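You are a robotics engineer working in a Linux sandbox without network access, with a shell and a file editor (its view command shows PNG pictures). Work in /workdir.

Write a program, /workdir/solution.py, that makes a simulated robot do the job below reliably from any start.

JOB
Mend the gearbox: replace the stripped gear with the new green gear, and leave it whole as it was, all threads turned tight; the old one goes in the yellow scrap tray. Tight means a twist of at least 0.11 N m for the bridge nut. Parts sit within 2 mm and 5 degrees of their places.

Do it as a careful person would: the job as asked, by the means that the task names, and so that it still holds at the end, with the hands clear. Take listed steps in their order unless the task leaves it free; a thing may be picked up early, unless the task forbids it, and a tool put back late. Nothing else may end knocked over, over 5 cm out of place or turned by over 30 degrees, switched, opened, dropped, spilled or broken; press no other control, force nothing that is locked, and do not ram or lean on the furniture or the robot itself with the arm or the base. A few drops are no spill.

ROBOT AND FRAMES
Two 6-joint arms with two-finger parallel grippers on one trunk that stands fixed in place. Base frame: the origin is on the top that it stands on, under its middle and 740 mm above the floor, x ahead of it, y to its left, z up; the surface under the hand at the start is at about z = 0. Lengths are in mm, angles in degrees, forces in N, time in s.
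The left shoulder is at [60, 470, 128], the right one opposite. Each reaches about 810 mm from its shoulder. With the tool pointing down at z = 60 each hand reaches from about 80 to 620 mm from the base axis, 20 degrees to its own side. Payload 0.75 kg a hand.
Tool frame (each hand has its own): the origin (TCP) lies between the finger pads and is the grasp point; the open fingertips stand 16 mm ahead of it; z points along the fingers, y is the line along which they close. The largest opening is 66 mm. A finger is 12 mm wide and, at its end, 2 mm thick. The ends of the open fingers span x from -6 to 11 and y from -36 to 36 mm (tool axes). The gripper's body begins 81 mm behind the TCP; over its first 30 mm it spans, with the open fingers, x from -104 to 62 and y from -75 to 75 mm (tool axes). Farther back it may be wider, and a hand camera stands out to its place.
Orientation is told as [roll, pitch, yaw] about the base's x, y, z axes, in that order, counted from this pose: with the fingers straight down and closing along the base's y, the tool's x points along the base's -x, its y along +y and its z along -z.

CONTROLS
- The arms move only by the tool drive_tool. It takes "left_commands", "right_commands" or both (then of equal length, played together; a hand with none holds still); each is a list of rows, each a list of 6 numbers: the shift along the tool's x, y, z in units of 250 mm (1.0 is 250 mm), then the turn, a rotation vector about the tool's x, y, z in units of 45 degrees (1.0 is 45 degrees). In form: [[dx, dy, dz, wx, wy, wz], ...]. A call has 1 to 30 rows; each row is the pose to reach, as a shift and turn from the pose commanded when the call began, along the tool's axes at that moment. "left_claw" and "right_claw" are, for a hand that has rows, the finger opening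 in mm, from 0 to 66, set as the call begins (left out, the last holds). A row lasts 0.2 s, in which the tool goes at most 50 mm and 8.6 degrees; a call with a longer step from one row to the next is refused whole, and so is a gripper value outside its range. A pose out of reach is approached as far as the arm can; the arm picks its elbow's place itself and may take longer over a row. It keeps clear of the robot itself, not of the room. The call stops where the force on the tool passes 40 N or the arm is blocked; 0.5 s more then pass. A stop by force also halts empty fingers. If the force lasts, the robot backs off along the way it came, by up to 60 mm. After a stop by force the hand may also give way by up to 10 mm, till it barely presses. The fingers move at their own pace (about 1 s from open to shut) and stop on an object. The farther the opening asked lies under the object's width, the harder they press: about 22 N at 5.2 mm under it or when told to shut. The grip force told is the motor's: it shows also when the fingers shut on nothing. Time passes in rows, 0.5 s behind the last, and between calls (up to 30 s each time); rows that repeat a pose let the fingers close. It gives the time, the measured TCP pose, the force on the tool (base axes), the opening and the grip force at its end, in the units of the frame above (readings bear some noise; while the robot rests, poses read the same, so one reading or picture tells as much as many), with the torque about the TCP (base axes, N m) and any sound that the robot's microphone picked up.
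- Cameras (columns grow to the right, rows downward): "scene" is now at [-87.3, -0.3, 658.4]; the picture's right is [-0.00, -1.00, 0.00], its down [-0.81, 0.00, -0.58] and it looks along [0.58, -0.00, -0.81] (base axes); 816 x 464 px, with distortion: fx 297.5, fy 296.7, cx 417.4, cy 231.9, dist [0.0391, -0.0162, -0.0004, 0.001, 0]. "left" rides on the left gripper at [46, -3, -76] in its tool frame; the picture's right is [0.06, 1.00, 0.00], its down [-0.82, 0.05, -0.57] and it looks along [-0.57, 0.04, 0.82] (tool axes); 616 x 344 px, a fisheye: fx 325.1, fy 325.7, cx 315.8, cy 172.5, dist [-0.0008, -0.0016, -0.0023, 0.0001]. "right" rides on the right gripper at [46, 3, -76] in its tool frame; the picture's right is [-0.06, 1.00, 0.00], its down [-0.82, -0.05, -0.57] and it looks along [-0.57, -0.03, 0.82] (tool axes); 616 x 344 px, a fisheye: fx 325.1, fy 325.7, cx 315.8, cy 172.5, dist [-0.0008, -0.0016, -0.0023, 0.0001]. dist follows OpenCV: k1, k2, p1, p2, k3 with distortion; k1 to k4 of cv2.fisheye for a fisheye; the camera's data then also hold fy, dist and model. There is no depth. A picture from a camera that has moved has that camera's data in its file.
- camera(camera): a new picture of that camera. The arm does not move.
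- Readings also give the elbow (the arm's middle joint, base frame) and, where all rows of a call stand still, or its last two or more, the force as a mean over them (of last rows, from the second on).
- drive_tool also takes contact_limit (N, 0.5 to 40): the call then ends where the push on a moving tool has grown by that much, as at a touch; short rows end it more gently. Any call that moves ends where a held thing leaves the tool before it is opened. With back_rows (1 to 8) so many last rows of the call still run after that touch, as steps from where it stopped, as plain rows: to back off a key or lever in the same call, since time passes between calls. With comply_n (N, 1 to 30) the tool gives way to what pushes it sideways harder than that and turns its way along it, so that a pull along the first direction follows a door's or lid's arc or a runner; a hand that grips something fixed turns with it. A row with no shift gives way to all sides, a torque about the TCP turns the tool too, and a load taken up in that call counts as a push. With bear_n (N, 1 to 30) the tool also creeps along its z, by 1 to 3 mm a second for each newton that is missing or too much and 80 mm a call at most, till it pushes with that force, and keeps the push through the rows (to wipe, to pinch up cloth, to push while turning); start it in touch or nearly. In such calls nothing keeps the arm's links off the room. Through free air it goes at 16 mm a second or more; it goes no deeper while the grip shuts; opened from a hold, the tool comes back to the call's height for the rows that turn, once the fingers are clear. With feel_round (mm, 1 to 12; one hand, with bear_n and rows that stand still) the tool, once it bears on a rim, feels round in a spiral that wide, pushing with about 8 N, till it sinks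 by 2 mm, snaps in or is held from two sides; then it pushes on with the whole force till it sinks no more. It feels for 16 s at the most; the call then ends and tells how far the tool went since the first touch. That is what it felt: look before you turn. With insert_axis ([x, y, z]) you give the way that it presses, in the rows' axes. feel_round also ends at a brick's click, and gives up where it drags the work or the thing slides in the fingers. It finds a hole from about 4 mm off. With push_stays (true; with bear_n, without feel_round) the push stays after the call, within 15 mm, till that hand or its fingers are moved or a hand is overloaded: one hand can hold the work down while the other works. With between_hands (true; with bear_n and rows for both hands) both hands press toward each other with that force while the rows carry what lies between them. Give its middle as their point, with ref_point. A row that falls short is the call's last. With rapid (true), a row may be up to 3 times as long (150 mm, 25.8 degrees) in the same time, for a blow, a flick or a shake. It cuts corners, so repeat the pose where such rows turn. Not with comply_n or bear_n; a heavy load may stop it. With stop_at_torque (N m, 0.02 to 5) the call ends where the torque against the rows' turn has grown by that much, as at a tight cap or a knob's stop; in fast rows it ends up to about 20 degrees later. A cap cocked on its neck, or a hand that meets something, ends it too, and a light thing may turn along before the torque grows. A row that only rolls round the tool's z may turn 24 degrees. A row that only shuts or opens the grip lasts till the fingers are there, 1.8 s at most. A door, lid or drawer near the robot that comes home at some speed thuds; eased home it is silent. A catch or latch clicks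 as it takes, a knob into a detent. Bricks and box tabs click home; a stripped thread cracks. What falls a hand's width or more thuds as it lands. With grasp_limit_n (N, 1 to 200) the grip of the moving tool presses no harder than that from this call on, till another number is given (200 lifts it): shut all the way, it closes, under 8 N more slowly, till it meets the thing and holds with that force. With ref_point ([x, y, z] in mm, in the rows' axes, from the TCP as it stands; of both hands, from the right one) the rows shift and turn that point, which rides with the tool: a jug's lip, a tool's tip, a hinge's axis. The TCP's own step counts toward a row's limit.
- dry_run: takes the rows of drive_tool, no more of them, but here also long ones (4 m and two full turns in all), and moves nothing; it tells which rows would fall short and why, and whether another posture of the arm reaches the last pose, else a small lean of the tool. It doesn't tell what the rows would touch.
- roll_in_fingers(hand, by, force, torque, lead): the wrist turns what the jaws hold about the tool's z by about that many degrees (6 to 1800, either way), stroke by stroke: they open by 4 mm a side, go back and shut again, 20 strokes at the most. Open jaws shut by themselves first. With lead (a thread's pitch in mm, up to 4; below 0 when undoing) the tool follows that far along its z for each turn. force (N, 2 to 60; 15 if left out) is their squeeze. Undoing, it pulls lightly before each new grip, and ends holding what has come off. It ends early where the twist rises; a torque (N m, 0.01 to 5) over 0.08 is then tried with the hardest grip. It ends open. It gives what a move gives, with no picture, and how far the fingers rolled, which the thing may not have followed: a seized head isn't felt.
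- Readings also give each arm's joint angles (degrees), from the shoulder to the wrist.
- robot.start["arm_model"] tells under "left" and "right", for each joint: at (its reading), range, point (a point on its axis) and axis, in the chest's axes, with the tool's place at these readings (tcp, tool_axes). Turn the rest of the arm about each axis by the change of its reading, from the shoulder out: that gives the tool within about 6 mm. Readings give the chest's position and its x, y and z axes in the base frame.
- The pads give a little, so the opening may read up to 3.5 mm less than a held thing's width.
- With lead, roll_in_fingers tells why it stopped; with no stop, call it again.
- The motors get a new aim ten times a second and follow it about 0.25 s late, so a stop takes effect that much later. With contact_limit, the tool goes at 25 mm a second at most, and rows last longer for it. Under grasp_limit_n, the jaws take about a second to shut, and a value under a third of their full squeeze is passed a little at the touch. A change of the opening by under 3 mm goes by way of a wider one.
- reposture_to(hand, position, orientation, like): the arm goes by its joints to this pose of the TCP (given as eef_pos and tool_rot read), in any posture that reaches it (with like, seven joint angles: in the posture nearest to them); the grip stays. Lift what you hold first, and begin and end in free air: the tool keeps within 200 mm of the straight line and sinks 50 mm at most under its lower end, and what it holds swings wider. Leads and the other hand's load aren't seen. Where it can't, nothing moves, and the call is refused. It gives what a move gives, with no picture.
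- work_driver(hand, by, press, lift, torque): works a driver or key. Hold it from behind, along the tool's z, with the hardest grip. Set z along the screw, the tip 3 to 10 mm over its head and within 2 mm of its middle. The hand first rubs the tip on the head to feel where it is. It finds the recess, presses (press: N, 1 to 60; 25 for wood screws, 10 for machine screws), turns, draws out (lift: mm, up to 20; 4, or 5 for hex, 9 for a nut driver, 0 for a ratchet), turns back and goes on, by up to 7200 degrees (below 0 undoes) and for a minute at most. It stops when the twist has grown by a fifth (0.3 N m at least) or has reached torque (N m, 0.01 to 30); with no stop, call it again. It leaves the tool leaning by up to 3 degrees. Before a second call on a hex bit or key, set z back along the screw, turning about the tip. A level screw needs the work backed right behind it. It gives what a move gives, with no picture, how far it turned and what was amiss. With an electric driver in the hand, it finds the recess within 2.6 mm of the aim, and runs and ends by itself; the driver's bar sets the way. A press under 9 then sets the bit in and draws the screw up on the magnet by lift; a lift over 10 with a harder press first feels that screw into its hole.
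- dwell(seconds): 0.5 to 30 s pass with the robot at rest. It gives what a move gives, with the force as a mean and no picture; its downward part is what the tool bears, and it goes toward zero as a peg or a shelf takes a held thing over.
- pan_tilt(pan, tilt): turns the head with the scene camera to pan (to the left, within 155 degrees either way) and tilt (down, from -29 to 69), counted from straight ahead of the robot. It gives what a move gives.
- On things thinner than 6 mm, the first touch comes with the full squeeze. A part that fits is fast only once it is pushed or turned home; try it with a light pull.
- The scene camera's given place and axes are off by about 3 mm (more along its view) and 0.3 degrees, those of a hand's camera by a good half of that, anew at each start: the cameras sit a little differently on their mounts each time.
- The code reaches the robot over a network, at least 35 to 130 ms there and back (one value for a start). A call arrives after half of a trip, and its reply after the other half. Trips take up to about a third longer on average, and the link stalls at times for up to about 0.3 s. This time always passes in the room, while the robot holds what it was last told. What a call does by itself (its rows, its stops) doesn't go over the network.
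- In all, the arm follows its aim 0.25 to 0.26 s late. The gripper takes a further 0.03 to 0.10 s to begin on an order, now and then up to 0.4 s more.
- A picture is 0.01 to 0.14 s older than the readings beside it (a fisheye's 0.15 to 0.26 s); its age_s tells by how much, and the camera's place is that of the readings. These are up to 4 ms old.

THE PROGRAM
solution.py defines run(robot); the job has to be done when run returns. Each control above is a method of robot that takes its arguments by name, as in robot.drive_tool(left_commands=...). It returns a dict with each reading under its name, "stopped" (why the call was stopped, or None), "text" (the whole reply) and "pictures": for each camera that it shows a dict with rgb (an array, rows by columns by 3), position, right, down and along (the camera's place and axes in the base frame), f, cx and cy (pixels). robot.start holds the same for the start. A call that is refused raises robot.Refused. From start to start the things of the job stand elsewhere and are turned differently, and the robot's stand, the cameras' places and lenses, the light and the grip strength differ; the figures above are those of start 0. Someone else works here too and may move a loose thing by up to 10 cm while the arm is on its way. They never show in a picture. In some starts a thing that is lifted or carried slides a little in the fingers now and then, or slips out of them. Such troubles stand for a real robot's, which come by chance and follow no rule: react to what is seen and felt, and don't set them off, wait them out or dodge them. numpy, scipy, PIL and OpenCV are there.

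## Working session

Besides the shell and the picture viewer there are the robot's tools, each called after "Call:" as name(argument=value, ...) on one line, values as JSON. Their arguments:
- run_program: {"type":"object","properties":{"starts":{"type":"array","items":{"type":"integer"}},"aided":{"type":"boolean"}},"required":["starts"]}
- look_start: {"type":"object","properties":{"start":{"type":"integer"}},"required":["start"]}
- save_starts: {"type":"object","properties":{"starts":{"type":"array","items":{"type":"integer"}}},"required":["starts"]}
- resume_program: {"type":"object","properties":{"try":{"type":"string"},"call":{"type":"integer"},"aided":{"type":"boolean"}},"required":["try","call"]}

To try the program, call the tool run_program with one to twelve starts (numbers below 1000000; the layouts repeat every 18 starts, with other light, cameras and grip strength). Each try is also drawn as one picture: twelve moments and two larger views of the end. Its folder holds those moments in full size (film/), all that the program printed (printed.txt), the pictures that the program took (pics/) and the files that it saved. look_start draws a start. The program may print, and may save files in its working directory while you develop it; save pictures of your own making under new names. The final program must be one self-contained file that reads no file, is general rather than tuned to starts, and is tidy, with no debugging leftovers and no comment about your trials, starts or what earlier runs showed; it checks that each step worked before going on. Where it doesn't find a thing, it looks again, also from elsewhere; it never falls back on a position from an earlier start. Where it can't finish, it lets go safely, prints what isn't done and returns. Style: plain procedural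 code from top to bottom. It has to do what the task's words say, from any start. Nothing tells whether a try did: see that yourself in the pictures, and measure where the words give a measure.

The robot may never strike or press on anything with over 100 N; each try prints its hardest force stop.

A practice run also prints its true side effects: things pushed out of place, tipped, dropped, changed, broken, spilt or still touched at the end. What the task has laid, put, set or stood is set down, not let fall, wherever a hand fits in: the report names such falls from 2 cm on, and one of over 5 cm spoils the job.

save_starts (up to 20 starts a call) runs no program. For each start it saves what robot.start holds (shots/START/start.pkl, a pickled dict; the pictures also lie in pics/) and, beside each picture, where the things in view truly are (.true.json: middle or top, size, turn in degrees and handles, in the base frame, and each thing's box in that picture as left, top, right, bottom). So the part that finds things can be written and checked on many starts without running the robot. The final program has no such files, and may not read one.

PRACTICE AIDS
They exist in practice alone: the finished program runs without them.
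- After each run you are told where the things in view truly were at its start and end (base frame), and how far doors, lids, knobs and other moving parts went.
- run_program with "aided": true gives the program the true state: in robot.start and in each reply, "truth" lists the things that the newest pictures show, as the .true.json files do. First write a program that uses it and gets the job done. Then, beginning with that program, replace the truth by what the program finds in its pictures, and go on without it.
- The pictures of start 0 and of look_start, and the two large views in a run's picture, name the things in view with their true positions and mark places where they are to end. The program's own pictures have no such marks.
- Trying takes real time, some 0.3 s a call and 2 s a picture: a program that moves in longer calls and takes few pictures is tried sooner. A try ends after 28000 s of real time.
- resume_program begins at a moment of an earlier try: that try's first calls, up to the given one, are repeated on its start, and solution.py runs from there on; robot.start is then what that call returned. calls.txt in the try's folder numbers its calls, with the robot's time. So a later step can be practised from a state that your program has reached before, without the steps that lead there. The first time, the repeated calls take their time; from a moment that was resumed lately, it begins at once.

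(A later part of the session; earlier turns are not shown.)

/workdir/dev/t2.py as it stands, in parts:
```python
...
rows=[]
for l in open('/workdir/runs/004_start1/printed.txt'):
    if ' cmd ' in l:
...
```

View /workdir/pics/m.png

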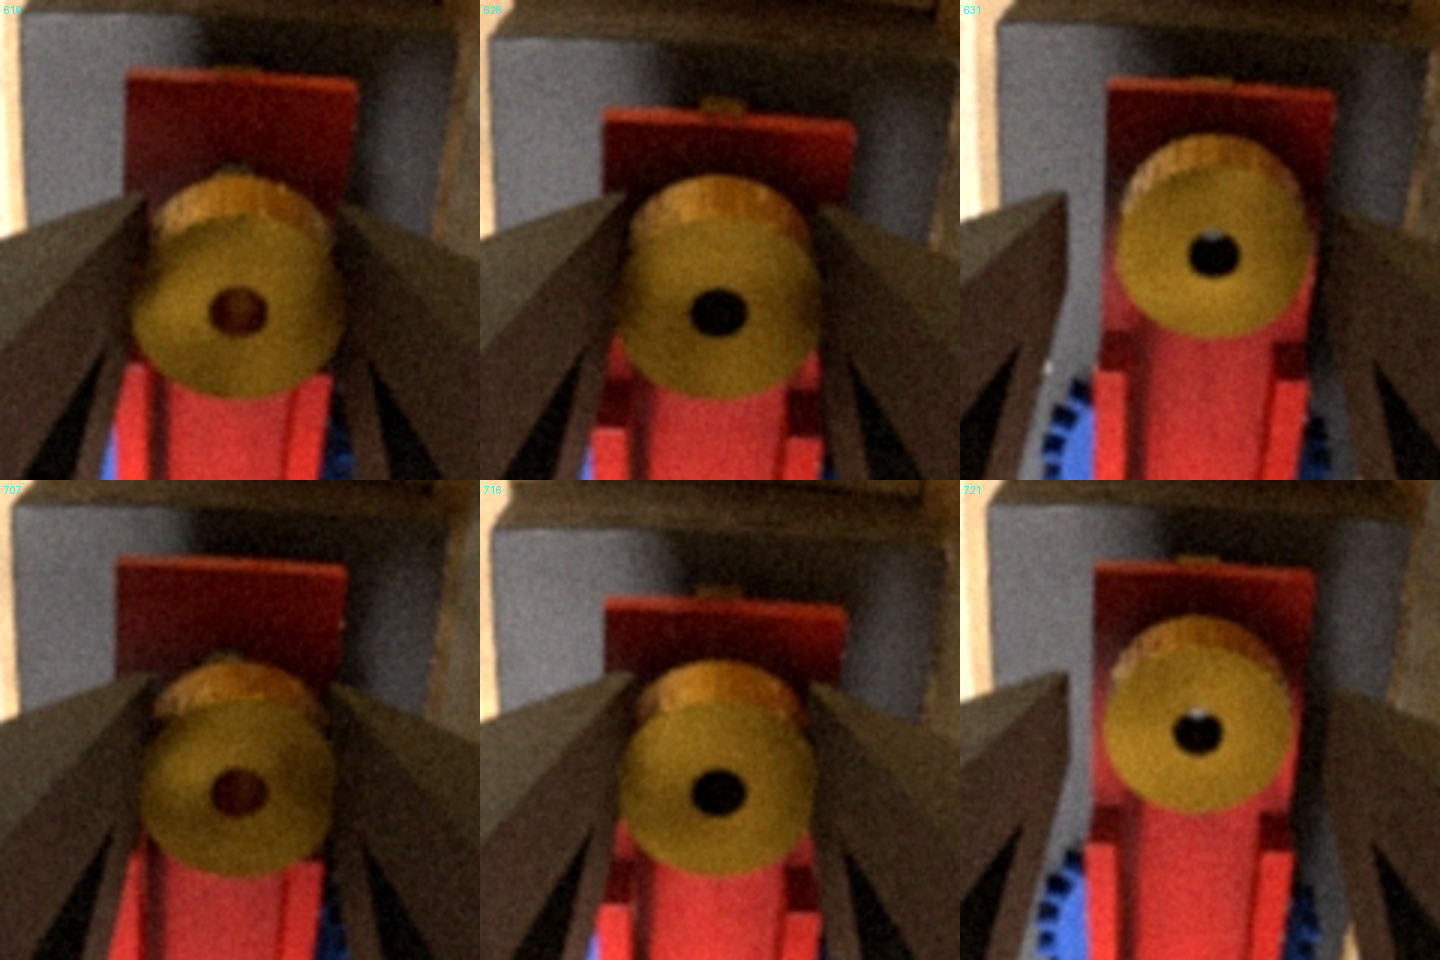

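```bash
cd /workdir; for r in $(ls -d runs/0[3-5]*); do grep -H "Setback\|Not done" $r/printed.txt 2>/dev/null; done | sed 's#runs/##; s#/printed.txt##' | awk -F: '{k=$1; $1=""; a[k]=a[k] ";" $0} END{for(k in a) print k, a[k]}' | sort | sed 's/ Setback  the//g' | cut -c1-260 | tail -70; ls -d runs/0[3-5]* | cut -c6-8 | uniq -c | tr '\n' ' '
python3 - <<'EOF'
from PIL import Image, ImageDraw
ns=[503,507,537,543,549,553,555,558,561,565,569,572]
W,H=400,300
m=Image.new('RGB',(4*W,3*H))
for i,n in enumerate(ns):
    im=Image.open('runs/058_start260/pics/%d_left.png'%n).convert('RGB').crop((86,0,544,344)).point(lambda v:min(255,int(v*1.4))).resize((W,H))
    ImageDraw.Draw(im).text((4,4),str(n),fill=(0,255,255)); m.paste(im,(i%4*W,i//4*H))
m.save('pics/m.png')
EOF
```

```text
030_start18 ; bridge slipped out of the fingers
030_start22 ; fingers did not get hold of the right nut; right nut is nowhere to be seen; right nut is nowhere to be seen; right nut is nowhere to be seen; right nut is nowhere to be seen; Not done  screw the right nut tight, screw the left nut tight, put the 
030_start30 ; left nut slipped out of the fingers
031_start42 ; Setback  something is in the way of the left hand; Setback  something is in the way of the left hand
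032_start116 ; Setback  something is in the way of the left hand
032_start117 ; left nut is beside its stud
033_start122 ; bridge does not go on; bridge does not go on; right hand was stopped  stopped in row 7 (right hand)  the force on the tool passed its limit at 43 N (the readings are from after the stop); the commanded pose is now the measured one; bridge does n
034_start122 ; white gear does not go on its pin; Setback  something is in the way of the right hand; white gear does not go on its pin; Setback  something is in the way of the right hand; Setback  something is in the way of the right hand; Not done  put the b
036_start122 ; Setback  tipped on purpose
037_start143 ; bridge slipped out of the fingers
037_start148 ; right nut slipped out of the fingers
037_start149 ; bridge slipped out of the fingers; bridge slipped out of the fingers; Setback  a move of the left hand was refused  row 1 steps farther than a row can; nothing moved; Setback  a move of the left hand was refused  row 1 steps farther than a row c
038_start149 ; bridge slipped out of the fingers; bridge slipped out of the fingers
039_start162 ; bridge slipped out of the fingers; bridge does not show clearly; bridge does not show clearly; bridge does not show clearly; bridge does not show clearly; bridge does not show clearly; bridge does not show clearly; Not done  put the bridge back,
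039_start164 ; Setback  something is in the way of the left hand
039_start166 ; bridge does not go on
040_start162 ; bridge does not go on
042_start162 ; bridge has tipped in the fingers; bridge has tipped in the fingers; bridge has tipped in the fingers; bridge has tipped in the fingers; bridge has tipped in the fingers; bridge has tipped in the fingers
043_start162 ; bridge has tipped in the fingers
044_start176 ; left nut slipped out of the fingers; right hand cannot get at the bridge
044_start177 ; right hand does not see the gearbox; left hand does not see the gearbox; fingers did not get hold of the left nut; fingers did not get hold of the left nut; left nut is nowhere to be seen; left nut is nowhere to be seen; left nut is nowhere to b
044_start182 ; fingers did not get hold of the right nut; right nut does not show clearly; left hand cannot get at the right nut; right hand cannot get at the right nut; left hand cannot get at the right nut; right hand cannot get at the right nut; left hand c
046_start182 ; right nut is beside its stud; right nut is beside its stud; right nut is beside its stud; right nut is beside its stud; right nut is beside its stud; right nut is beside its stud; right nut is beside its stud; Not done  screw the right nut tight
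048_start185 ; bridge slipped out of the fingers; Setback  neither hand can get at the bridge; Setback  neither hand can get at the bridge; Setback  neither hand can get at the bridge; Setback  neither hand can get at the bridge; Setback  neither hand can get 
050_start197 ; left nut does not go on
050_start210 ; bridge slipped out of the fingers
050_start212 ; old gear meets something where it is to lie
051_start217 ; right nut slipped out of the fingers
051_start219 ; bridge slipped out of the fingers
053_start228 ; bridge does not go on
053_start231 ; old gear slipped out of the fingers
053_start234 ; fingers did not get hold of the right nut
053_start235 ; old gear slipped out of the fingers; right nut does not go on
053_start237 ; Setback  something is in the way of the left hand
055_start243 ; left nut slipped out of the fingers; right nut slipped out of the fingers; left nut slipped out of the fingers; left nut does not get tight; fingers did not get hold of the left nut; left nut does not get tight; left nut does not get tight; left
055_start244 ; left nut slipped out of the fingers
055_start247 ; left nut is beside its stud; left nut meets something where it is to lie
056_start243 ; left nut lies upside down; left nut is not between the fingers; left nut is not between the fingers; left nut is not between the fingers; left nut is not between the fingers; left nut is not between the fingers; left nut is not between the finge
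057_start243 ; left nut lies upside down
058_start250 ; fingers did not get hold of the left nut; left nut is not between the fingers
058_start253 ; right nut slipped out of the fingers
058_start254 ; new gear does not mesh
058_start260 ; left nut is beside its stud; left hand does not see the gearbox
      8 030      10 031      10 032      12 033       1 034       1 035       1 036      12 037       1 038      12 039       1 040       1 041       1 042       1 043      12 044       1 045       1 046       1 047      12 048       1 049      12 050      12 051       1 052      12 053       1 054      12 055       1 056       1 057      12 058 
```

View /workdir/pics/m.png

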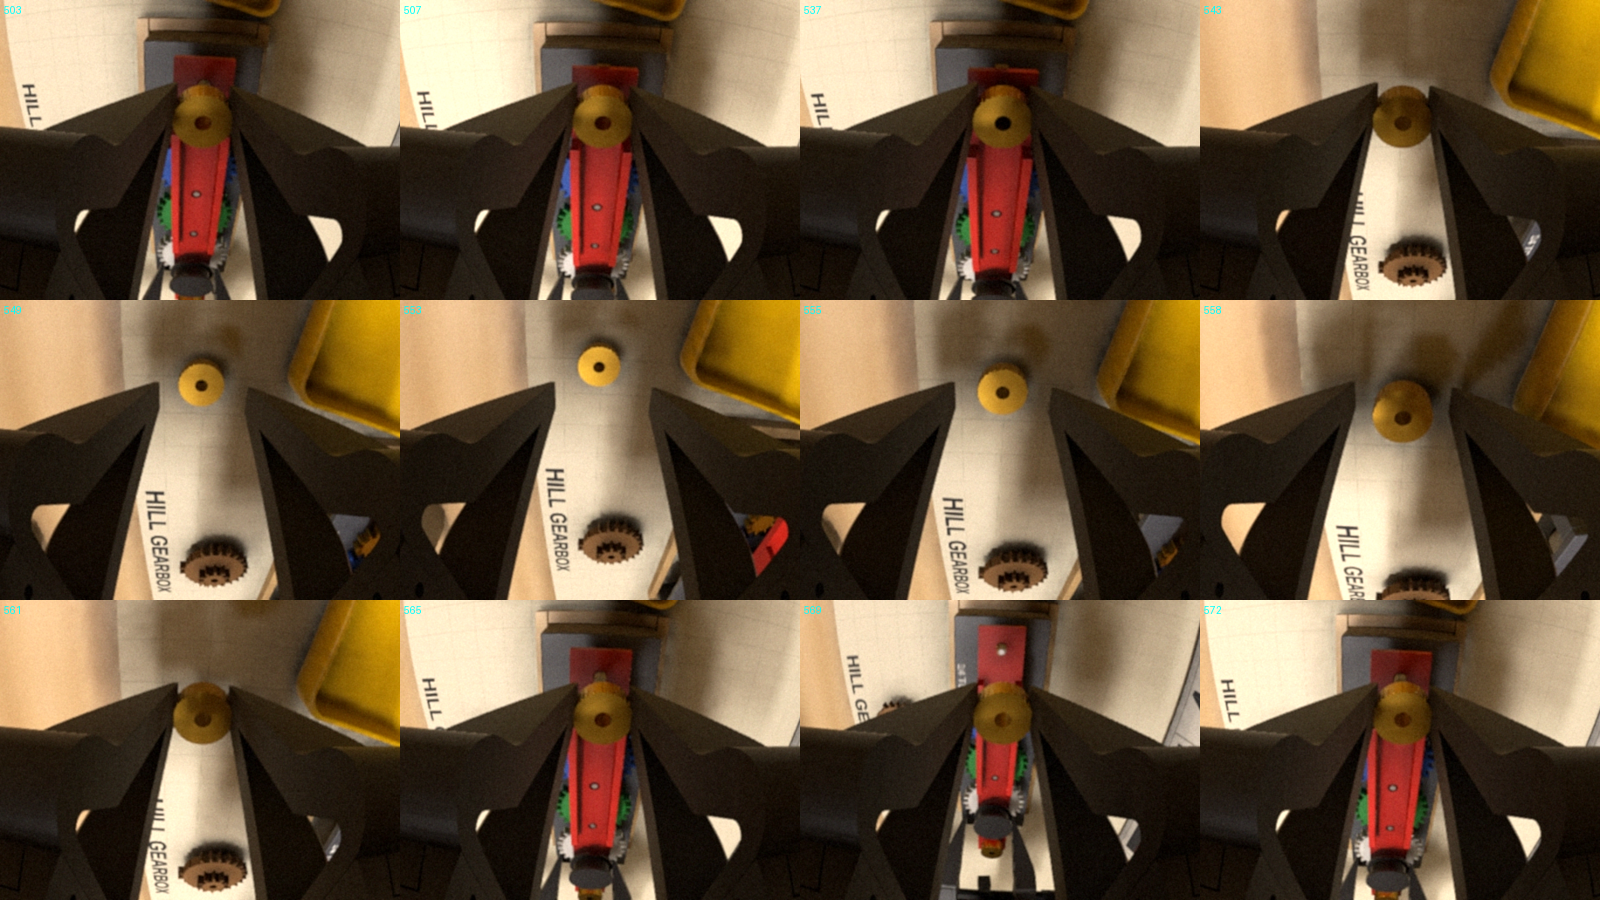

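```bash
cd /workdir; grep -n "did not get hold" -B32 -A16 runs/053_start234/trace.txt | cut -c1-215
```

```text
156- 154  247s    settle right 1.6 -> [ -0.2 -91.2 115.1] tilt[-0.2  0.1] yaw -148.0 F[ 0.8  0.2 -2.8] Mz 0.02 w 26.5
157- 155  250s    settle right 1.5 -> [ -0.4 -89.5 117.6] tilt[-0.1 -0.2] yaw -87.1 F[ 0.9  1.6 -1.6] Mz 0.05 w 26.5
158- 156  251s    settle right 1.1 -> [  0.5 -90.1 110.2] tilt[0.  0.1] yaw -86.9 F[-1.2  0.8  1.5] Mz -0.05 w 26.5
159- 157  252s    fingers right 0.0 -> [ -0.5 -90.1 110.1] tilt[0.2 0.1] yaw -87.0 F[-0.4  1.1  0. ] Mz -0.02 w 18.4
160- 158  256s   stroke right right nut 1.0 -> [ -0.1 -90.  110.7] tilt[0.1 0.2] yaw -147.5 F[0.5 1.  2.6] Mz -0.07 w 18.4
161- 159  257s   fingers right 26.5 -> [  0.  -89.6 110.8] tilt[0.1 0. ] yaw -147.0 F[0.4 1.4 0.4] Mz 0.01 w 26.5
162- 160  258s    settle right 1.6 -> [ -0.2 -91.1 114.1] tilt[0.1 0.1] yaw -146.9 F[ 1.6  0.9 -1.7] Mz 0.02 w 26.5
163- 161  261s    settle right 1.5 -> [  0.4 -90.1 116.6] tilt[-0.2 -0.1] yaw -87.4 F[ 0.2  0.4 -1.6] Mz 0.06 w 26.5
164- 162  262s    settle right 1.1 -> [  0.6 -89.4 110.1] tilt[-0.2 -0.2] yaw -87.7 F[-0.1  0.8  1.2] Mz -0.03 w 26.5
165- 163  264s    fingers right 0.0 -> [ -0.7 -89.  109.9] tilt[ 0.  -0.2] yaw -87.4 F[-0.8 -0.2 -0.3] Mz -0.03 w 18.6
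166- 164  267s   stroke right right nut 1.0 -> [  0.5 -89.7 110.4] tilt[ 0.  -0.3] yaw -148.4 F[-1.   0.8  0.6] Mz -0.06 w 18.6
167- 165  268s   fingers right 26.5 -> [  0.4 -89.4 110.4] tilt[ 0.  -0.3] yaw -148.0 F[ 0.2  0.  -0.3] Mz 0.05 w 26.7
168- 166  269s    settle right 1.6 -> [  0.2 -90.8 113.9] tilt[0. 0.] yaw -148.1 F[ 0.8 -0.5 -2.8] Mz 0.07 w 26.7
169- 167  273s    settle right 1.5 -> [  0.2 -89.6 116.9] tilt[-0.1 -0.1] yaw -87.2 F[ 1.3 -0.2 -2.1] Mz 0.06 w 26.7
170- 168  274s    settle right 1.1 -> [  0.3 -89.7 110.2] tilt[-0.1  0.1] yaw -87.3 F[-0.2 -0.4  0.1] Mz -0.08 w 26.7
171- 169  275s    fingers right 0.0 -> [ -0.6 -89.7 109.5] tilt[0.1 0.2] yaw -87.1 F[-1.1 -1.2  0.3] Mz -0.02 w 17.5
172- 170  279s   stroke right right nut 1.0 -> [  0.1 -89.9 110.2] tilt[0.  0.3] yaw -147.7 F[-0.8 -0.4  0.2] Mz -0.04 w 17.5
173- 171  280s   fingers right 26.5 -> [ -0.3 -89.9 110.3] tilt[0.2 0.3] yaw -147.3 F[-0.3  0.5 -0.8] Mz -0.05 w 26.5
174- 172  281s    settle right 1.6 -> [ -0.7 -90.1 115.6] tilt[0.1 0.1] yaw -147.2 F[-0.5  0.1 -3.3] Mz -0.01 w 26.5
175- 173  284s    settle right 1.5 -> [  0.2 -89.  117. ] tilt[-0.1 -0.2] yaw -86.9 F[-1.  -0.7 -1.1] Mz 0.07 w 26.5
176- 174  285s    settle right 1.1 -> [ -0.1 -89.2 111.8] tilt[-0.1 -0.3] yaw -86.9 F[ 0.1 -0.2  2. ] Mz -0.07 w 26.5
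177- 175  286s    fingers right 0.0 -> [ -0.7 -89.2 111.6] tilt[ 0.  -0.3] yaw -86.9 F[-1.2 -2.2 -0.3] Mz 0.00 w 18.4
178- 176  290s   stroke right right nut 1.0 -> [  1.  -89.6 111.7] tilt[-0.1 -0.4] yaw -147.6 F[1.  1.3 0.7] Mz -0.07 w 18.4
179- 177  291s   fingers right 26.5 -> [  1.  -89.2 111.7] tilt[-0.1 -0.5] yaw -147.3 F[0.2 1.2 0.4] Mz 0.00 w 26.5
180- 178  292s    settle right 1.6 -> [  0.7 -90.4 114.2] tilt[0.  0.2] yaw -147.2 F[-0.1  0.  -2. ] Mz -0.03 w 26.5
181- 179  295s    settle right 1.5 -> [  0.5 -89.6 115.9] tilt[ 0.  -0.1] yaw -87.3 F[ 1.5  0.7 -2. ] Mz 0.05 w 26.5
182- 180  296s    settle right 1.1 -> [  0.3 -89.2 111.7] tilt[ 0.  -0.1] yaw -87.6 F[1.2 1.  2. ] Mz -0.03 w 26.5
183- 181  298s    fingers right 0.0 -> [ -1.1 -88.9 111.2] tilt[ 0.2 -0.1] yaw -87.4 F[1.6 1.7 0.3] Mz 0.01 w 17.5
184- 182  298s    REPLY ['stopped in row 7 (right hand): the held thing left the tool; the commanded pose is now the measured one']
185- 182  299s   stroke right right nut 1.0 -> stopp [-13.6 -83.7 112.1] tilt[ 1.3 -0.3] yaw -1.6 F[ 0.  -0.1  0. ] Mz 0.04 w 0.0
186- 183  300s    fingers right 0.0 -> [-13.6 -83.8 112.1] tilt[ 1.3 -0.3] yaw -2.1 F[-0.4 -0.2 -0.2] Mz 0.05 w 0.0
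187- 184  301s    fingers right 28.3 -> [-14.4 -83.4 112. ] tilt[ 1.5 -0.4] yaw -2.6 F[ 0.4  0.4 -0.5] Mz 0.03 w 28.1
188: 184  301s  SETBACK the fingers did not get hold of the right nut
189- 184  301s  STEP 2 take_off right nut
190- 184  301s  > unscrew right right nut
191- 184  301s   > come_over right 26.5
192- 184  301s    > approach right 26.5
193- 184  301s     > steady left
194- 185  302s      fingers left 54.0 -> [-4.8 86.7 72.2] tilt[-0.2 51.7] yaw -90.1 F[0.6 1.  0.5] Mz 0.00 w 53.6
195- 186  304s      touch [-5.1 88.3 94.9] tilt[-0.1 51.3] yaw -89.9 F[ 0.   0.3 -2.1] Mz -0.01 w 53.6
196- 189  307s     travel left 42.0 -> [  0.  116.8 136.4] tilt[ 0. 50.] yaw -90.0 F[ 1.8 -2.3 -0.3] Mz 0.00 w 41.6
197- 190  307s      TRUE bridge nut [1, -90, 96] y96 t0; stripped gear [1, -7, 66] y-90 t0
198- 190  307s      sight left -> True 0.96/208 err [ 3.2 -1.7 -4.3  0.8 -5.3 -3.9]
199- 190  307s     watch left -> 
200- 192  309s     settle left 2.0 -> [  1.   92.4 116.5] tilt[-0.3 50. ] yaw -90.2 F[ 0.2 -0.4 -2.2] Mz 0.00 w 41.6
201- 193  310s     settle left 2.0 -> [ 0.3 90.9 83.4] tilt[ 0.1 49.7] yaw -90.2 F[ 0.3 -0.6  1.9] Mz -0.04 w 41.6
202- 194  310s      TRUE bridge nut [-90, 138, 24] y88 t0
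203- 194  310s      sight left -> True 0.84/109 err [ 2.2 -1.4 -4.   1.  -5.1 -4.2]
204- 194  310s     watch left -> 
```

```bash
cd /workdir; grep -n "did not get hold" -B24 -A6 runs/030_start22/trace.txt | cut -c1-200 | head -50; cat dev/nutyaw.py
```

```text
334- 354  489s  inspect right -> 0.97/29 0.97/28 0.86/25 0.97/29 off [ 0.   0.5 -0.7  0.6 -0.  -0.4]
335- 354  489s  sight right -> True 0.82/125 err [-3.3 -0.7  2.6  2.   1.  -1.5]
336- 355  490s  settle right -> [ -0.3 -89.4 120.7] tilt[ 0.2 -0.4] yaw 89.6 F[ 2.2  3.4 -0.5] Mz -0.03 w 18.8 held [ -0.4 -89.8 100.4][-0.2  0.2  0. ]
337- 355  490s  > feel_in right 95.3 6.0
338- 356  492s    touch [  0.5 -87.7 114.7] tilt[-0.1 -1.5] yaw 89.6 F[ 0.3  1.4 10.2] Mz 0.01 w 18.8 held [  0.6 -87.6  94.4][ 0.9 -0.1  0. ]
339- 356  492s   lower right 89.3 0.0 0.0 -> 94.37 [  0.5 -87.7 114.7] tilt[-0.1 -1.5] yaw 89.6 F[ 0.3  1.4 10.2] Mz 0.01 w 18.8 held [  0.6 -87.6  94.4][ 0.9 -0.1  0. ]
340- 357  494s   touch [ -1.1 -88.5 117.3] tilt[ 0.2 -0.8] yaw 89.6 F[-3.1 -4.  -0.7] Mz 0.05 w 18.8 held [ -1.1 -88.8  97. ][0.2 0.2 0. ]
341- 359  496s   settle right 0.8 2.0 -> [ -0.2 -88.2 118.4] tilt[ 0.3 -0.5] yaw 89.6 F[-3.5 -5.7 -0.9] Mz 0.04 w 18.8 held [ -0.3 -88.6  98.1][-0.1  0.3  0. ]
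342- 360  498s    touch [  1.  -85.5 114. ] tilt[-0.3 -1. ] yaw 89.6 F[1.  1.8 8.2] Mz 0.04 w 18.8 held [  1.1 -85.6  93.7][ 0.4 -0.3  0. ]
343- 360  498s   lower right 89.3 0.0 1.7 -> 93.67 [  1.  -85.5 114. ] tilt[-0.3 -1. ] yaw 89.6 F[1.  1.8 8.2] Mz 0.04 w 18.8 held [  1.1 -85.6  93.7][ 0.4 -0.3  0. ]
344- 361  499s    touch [  1.4 -84.2 112.6] tilt[-0.5 -1.4] yaw 89.7 F[0.  3.7 6.5] Mz -0.02 w 17.6 held [  1.6 -84.2  92.3][ 0.8 -0.5  0.1]
345- 361  499s   lower right 87.7 0.0 1.7 -> 92.27 [  1.4 -84.2 112.6] tilt[-0.5 -1.4] yaw 89.7 F[0.  3.7 6.5] Mz -0.02 w 17.6 held [  1.6 -84.2  92.3][ 0.8 -0.5  0.1]
346- 362  501s   touch [  0.8 -84.  112. ] tilt[-0.4 -1.6] yaw 89.8 F[ 0.   4.2 10.2] Mz -0.07 w 17.6 held [  0.9 -83.9  91.7][ 1.  -0.4  0.2]
347- 362  501s  lower right 86.0 -> 91.67 [  0.8 -84.  112. ] tilt[-0.4 -1.6] yaw 89.8 F[ 0.   4.2 10.2] Mz -0.07 w 17.6 held [  0.9 -83.9  91.7][ 1.  -0.4  0.2]
348- 363  502s   fingers right 26.5 -> [  0.8 -86.2 109.5] tilt[-0.2 -1.3] yaw 89.7 F[-1.6 -1.9 -2.1] Mz 0.00 w 26.6
349- 363  502s  let_go right 26.5 -> [  0.8 -86.2 109.5] tilt[-0.2 -1.3] yaw 89.7 F[-1.6 -1.9 -2.1] Mz 0.00 w 26.6
350- 364  503s  settle right 1.6 -> [ -0.6 -90.2 118.7] tilt[ 0.1 -0.1] yaw 89.7 F[-0.6 -0.5 -2.2] Mz 0.06 w 26.6
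351- 365  503s  TRUE bridge nut [3, -79, 94] y-10 t90
352- 365  503s  sight right -> True 0.64/150 err [-3.3 -0.7  2.8  2.   0.9 -1.5]
353- 366  504s   settle right 1.6 -> [  0.5 -89.1 114.9] tilt[-0.1 -0.1] yaw 89.6 F[-0.6 -0.5  0.6] Mz 0.02 w 26.6
354- 367  506s   settle right 1.5 -> [  0.8 -89.1 114.2] tilt[-0.1 -0.1] yaw -162.9 F[0.2 0.3 0.8] Mz -0.03 w 26.6
355- 368  507s   settle right 1.1 -> [  0.1 -89.1 111.5] tilt[-0.1 -0.3] yaw -162.6 F[1.1 1.4 0.1] Mz -0.02 w 26.6
356- 369  508s   fingers right 0.0 -> [  1.2 -90.1 111.9] tilt[-0.1 -0.2] yaw -162.7 F[ 0.6 -0.9  0.2] Mz 0.02 w 0.0
357- 370  509s   fingers right 26.5 -> [  1.2 -90.  112. ] tilt[-0.1 -0.2] yaw -162.7 F[-0.5  0.3  0.5] Mz -0.02 w 27.0
358: 370  509s  SETBACK the fingers did not get hold of the right nut
359- 370  509s  STEP 7 screw_on right nut
360- 370  509s  > look_on_seat right right nut
361- 373  515s   travel right 66.0 -> [  0.1 -89.8 141.9] tilt[-0.3 -0.2] yaw 90.0 F[-1.8 -1.6  0.4] Mz 0.04 w 66.0
362- 374  515s   TRUE bridge nut [-89, 138, 24] y104 t0; bridge nut [-27, -77, 63] y1 t90
363- 374  515s   locate right right nut 10.0 -> False 0.09/4 [  0. -90.  18.][0. 0. 0.]
364- 374  515s   locate right right nut 10.0 -> False 0.09/4 0.06/3 [  0. -90.  18.][0. 0. 0.]
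import re,glob,sys
for run in sys.argv[1:]:
  for d in sorted(glob.glob('/workdir/runs/%s_*'%run)):
    T=open(d+'/trace.txt').read()
    if 'STEP 7' not in T: continue
    T=T[T.index('STEP 7'):]; out=[]
    for side in (-1,1):
        v=[(int(z),int(yaw)) for x,y,z,yaw in re.findall(r'bridge nut \[(-?\d+), (-?\d+), (-?\d+)\] y(-?\d+)',T) if abs(int(x))<5 and abs(int(y)-90*side)<5]
        on=[yaw for z,yaw in v if 94<=z<=97]; end=[yaw for z,yaw in v if z<=91]
        out.append('%5s>%5s d%4s'%(on[-1] if on else None,end[-1] if end else None,(on[-1]-end[-1]+180)%360-180 if on and end else None))
    print(d[-3:],*out,sep=' | ')
```

```bash
cd /workdir; cmp solution.py solution_058.py && cmp solution.py runs/058_start250/solution.py && echo same; grep -nE "open\(|pickle|import |truth|DEBUG|start [0-9]|trial" solution.py; awk 'length>120' solution.py; grep -n "#" solution.py | grep -v -- "-----" | cut -c1-150; grep -l "Not done" runs/058_*/printed.txt; ls runs/058_start253/film | tail -3
python3 - <<'EOF'
from PIL import Image, ImageDraw
import glob
W,H=480,330
m=Image.new('RGB',(4*W,3*H))
for i,d in enumerate(sorted(glob.glob('runs/058_*'))):
    f=sorted(glob.glob(d+'/film/*'))[-1]; im=Image.open(f).convert('RGB'); w,h=im.size
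    im=im.crop((int(w*.15),int(h*.15),int(w*.7),int(h*.82))).resize((W,H),Image.BICUBIC)
    ImageDraw.Draw(im).text((4,4),d[-3:],fill=(0,255,255)); m.paste(im,(i%4*W,i//4*H))
m.save('pics/m.png'); print(f,w,h)
EOF
```

```text
same
6:from types import SimpleNamespace
8:import cv2
9:import numpy as np
12:S = SimpleNamespace()  # what the program knows of the robot and the things
138:# The rim round the frame, the leaflet and three pegs.
156:# The left hand as it steadies the frame.
163:# A part's own grasp fits it to the gearbox; its spare ones get it out of a tight place or set it upright.
164:# spins: turns that leave it as it was; phases: turns to try when looking for it; middle, area: its patch from above;
165:# lying: how it rests on the board; toppled: how else it may rest after a fall
169:# A nut that lies upside down is first stood on its rim, and then tipped till it rocks upright.
178:# The bridge lies on the white gear's hub, or else tipped on to that gear's rim, or on its side.
198:# The edge of a finger that the hand's camera sees, from the finger's inner face.
507:USED = [0, 1, 3, 4, 5, 6]  # the joints that move
508:PLAY = np.array([.28, .62, .3, .1, .05, .22])  # how far friction holds each joint behind its aim
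527:    a.low[2], a.low[5], a.high[5] = 38, -np.inf, np.inf  # the elbow stays bent; the wrist's roll is checked afterwards
621:    if stopped:  # this sets both arms at ease where they are
699:    if a.steadying:  # open wider first, so that no finger catches under the bridge
703:    if a.sightings:  # expect the error that was seen in like postures
742:AROUND = (-220, 184, -420, 420)  # where things may lie, in the gearbox's frame
860:        score = share * count * (2 + G[2, 2] ** 2)  # a thing is less likely to lie on its side
871:    if name == 'bridge' and len(pieces) > 1:  # its gear or pulley may hide its middle
1114:THREAD_TOP = 90  # the height of a nut that is just on its thread
1115:SWING = 115  # the tool's height at which open fingers clear the bridge's ribs
1117:TIGHT = .22  # N m as read, which includes the wrist's friction
1118:# Offsets for the left hand to try a part at over a pin. They favour the shoulder's side: a sinking hand drifts outward.
1153:    move(hand, pose((-4, 0, 61)) @ leaning, 3, touch=True)  # a sinking hand drifts outward
1345:        move(hand, raised(tool(hand), 10), 2)  # straight up, since a pull to the side may prise the pulley off
1381:        watch(hand)  # the nut may only have slid up in the fingers
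09_700s.png
10_823s.png
11_938s.png
runs/058_start261/film/11_839s.png 640 400
```

View /workdir/pics/m.png

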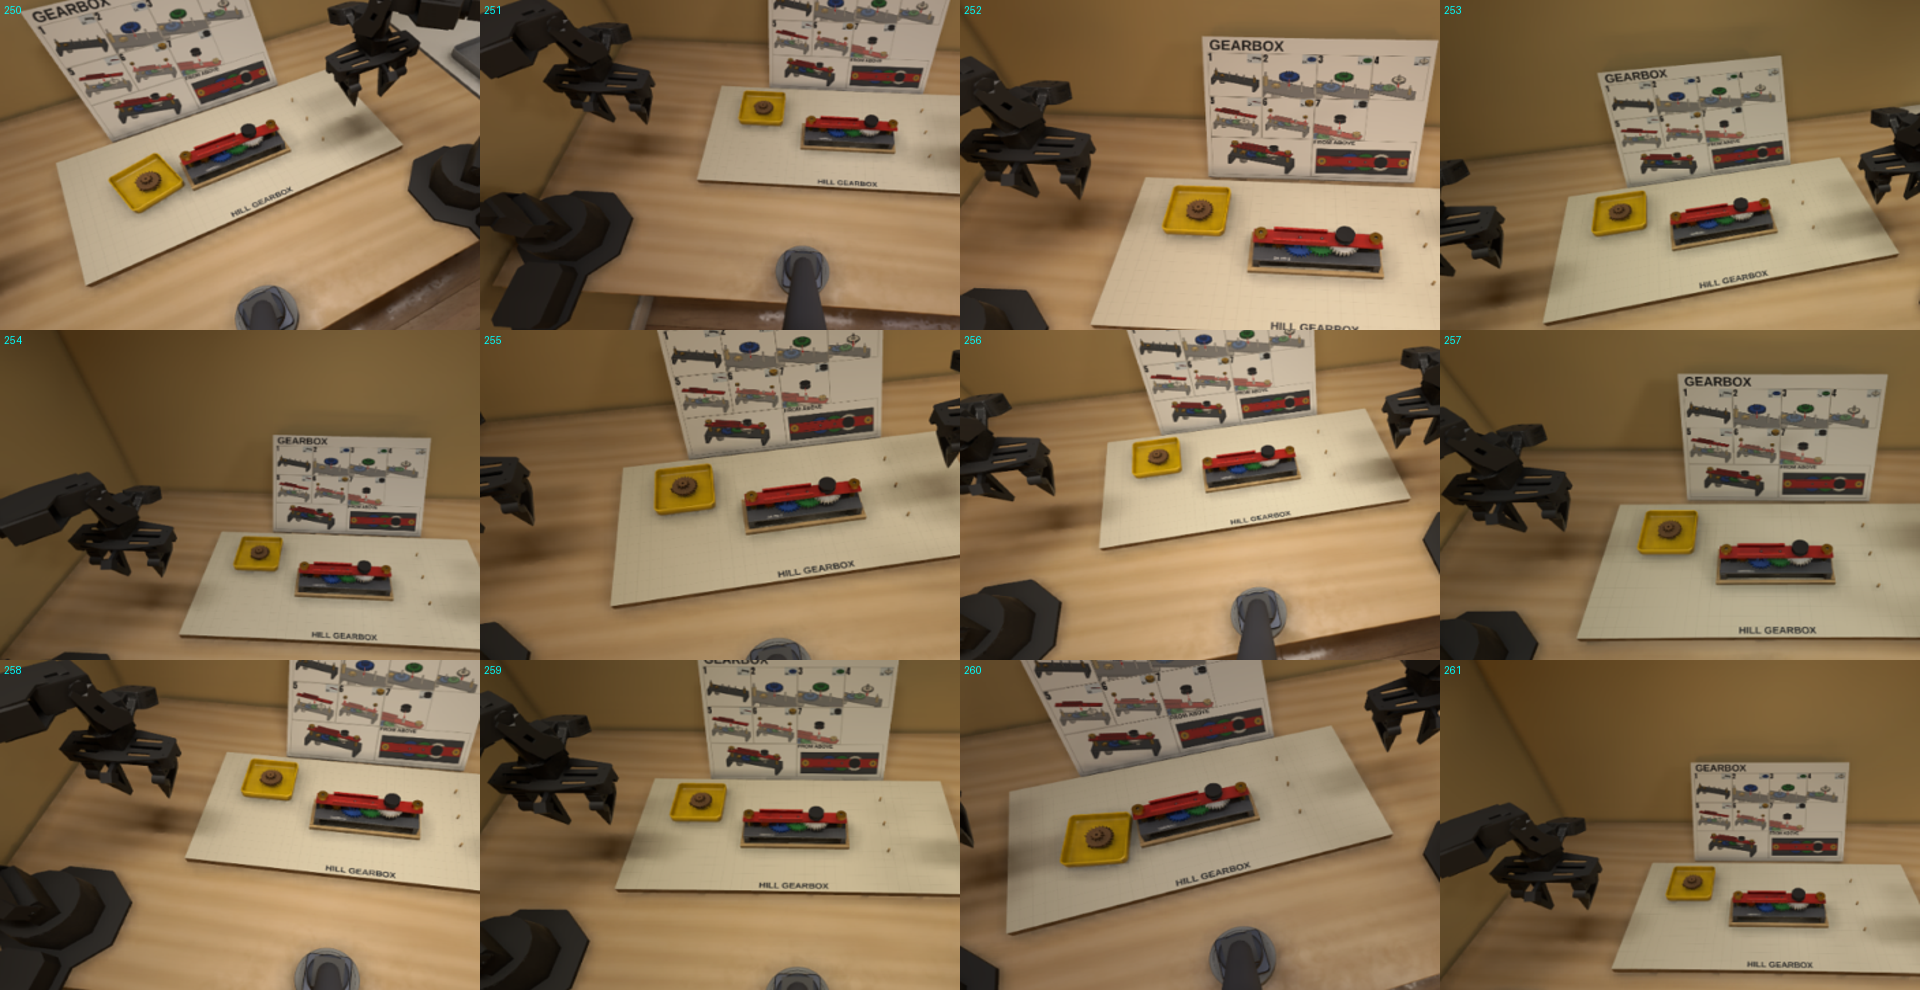

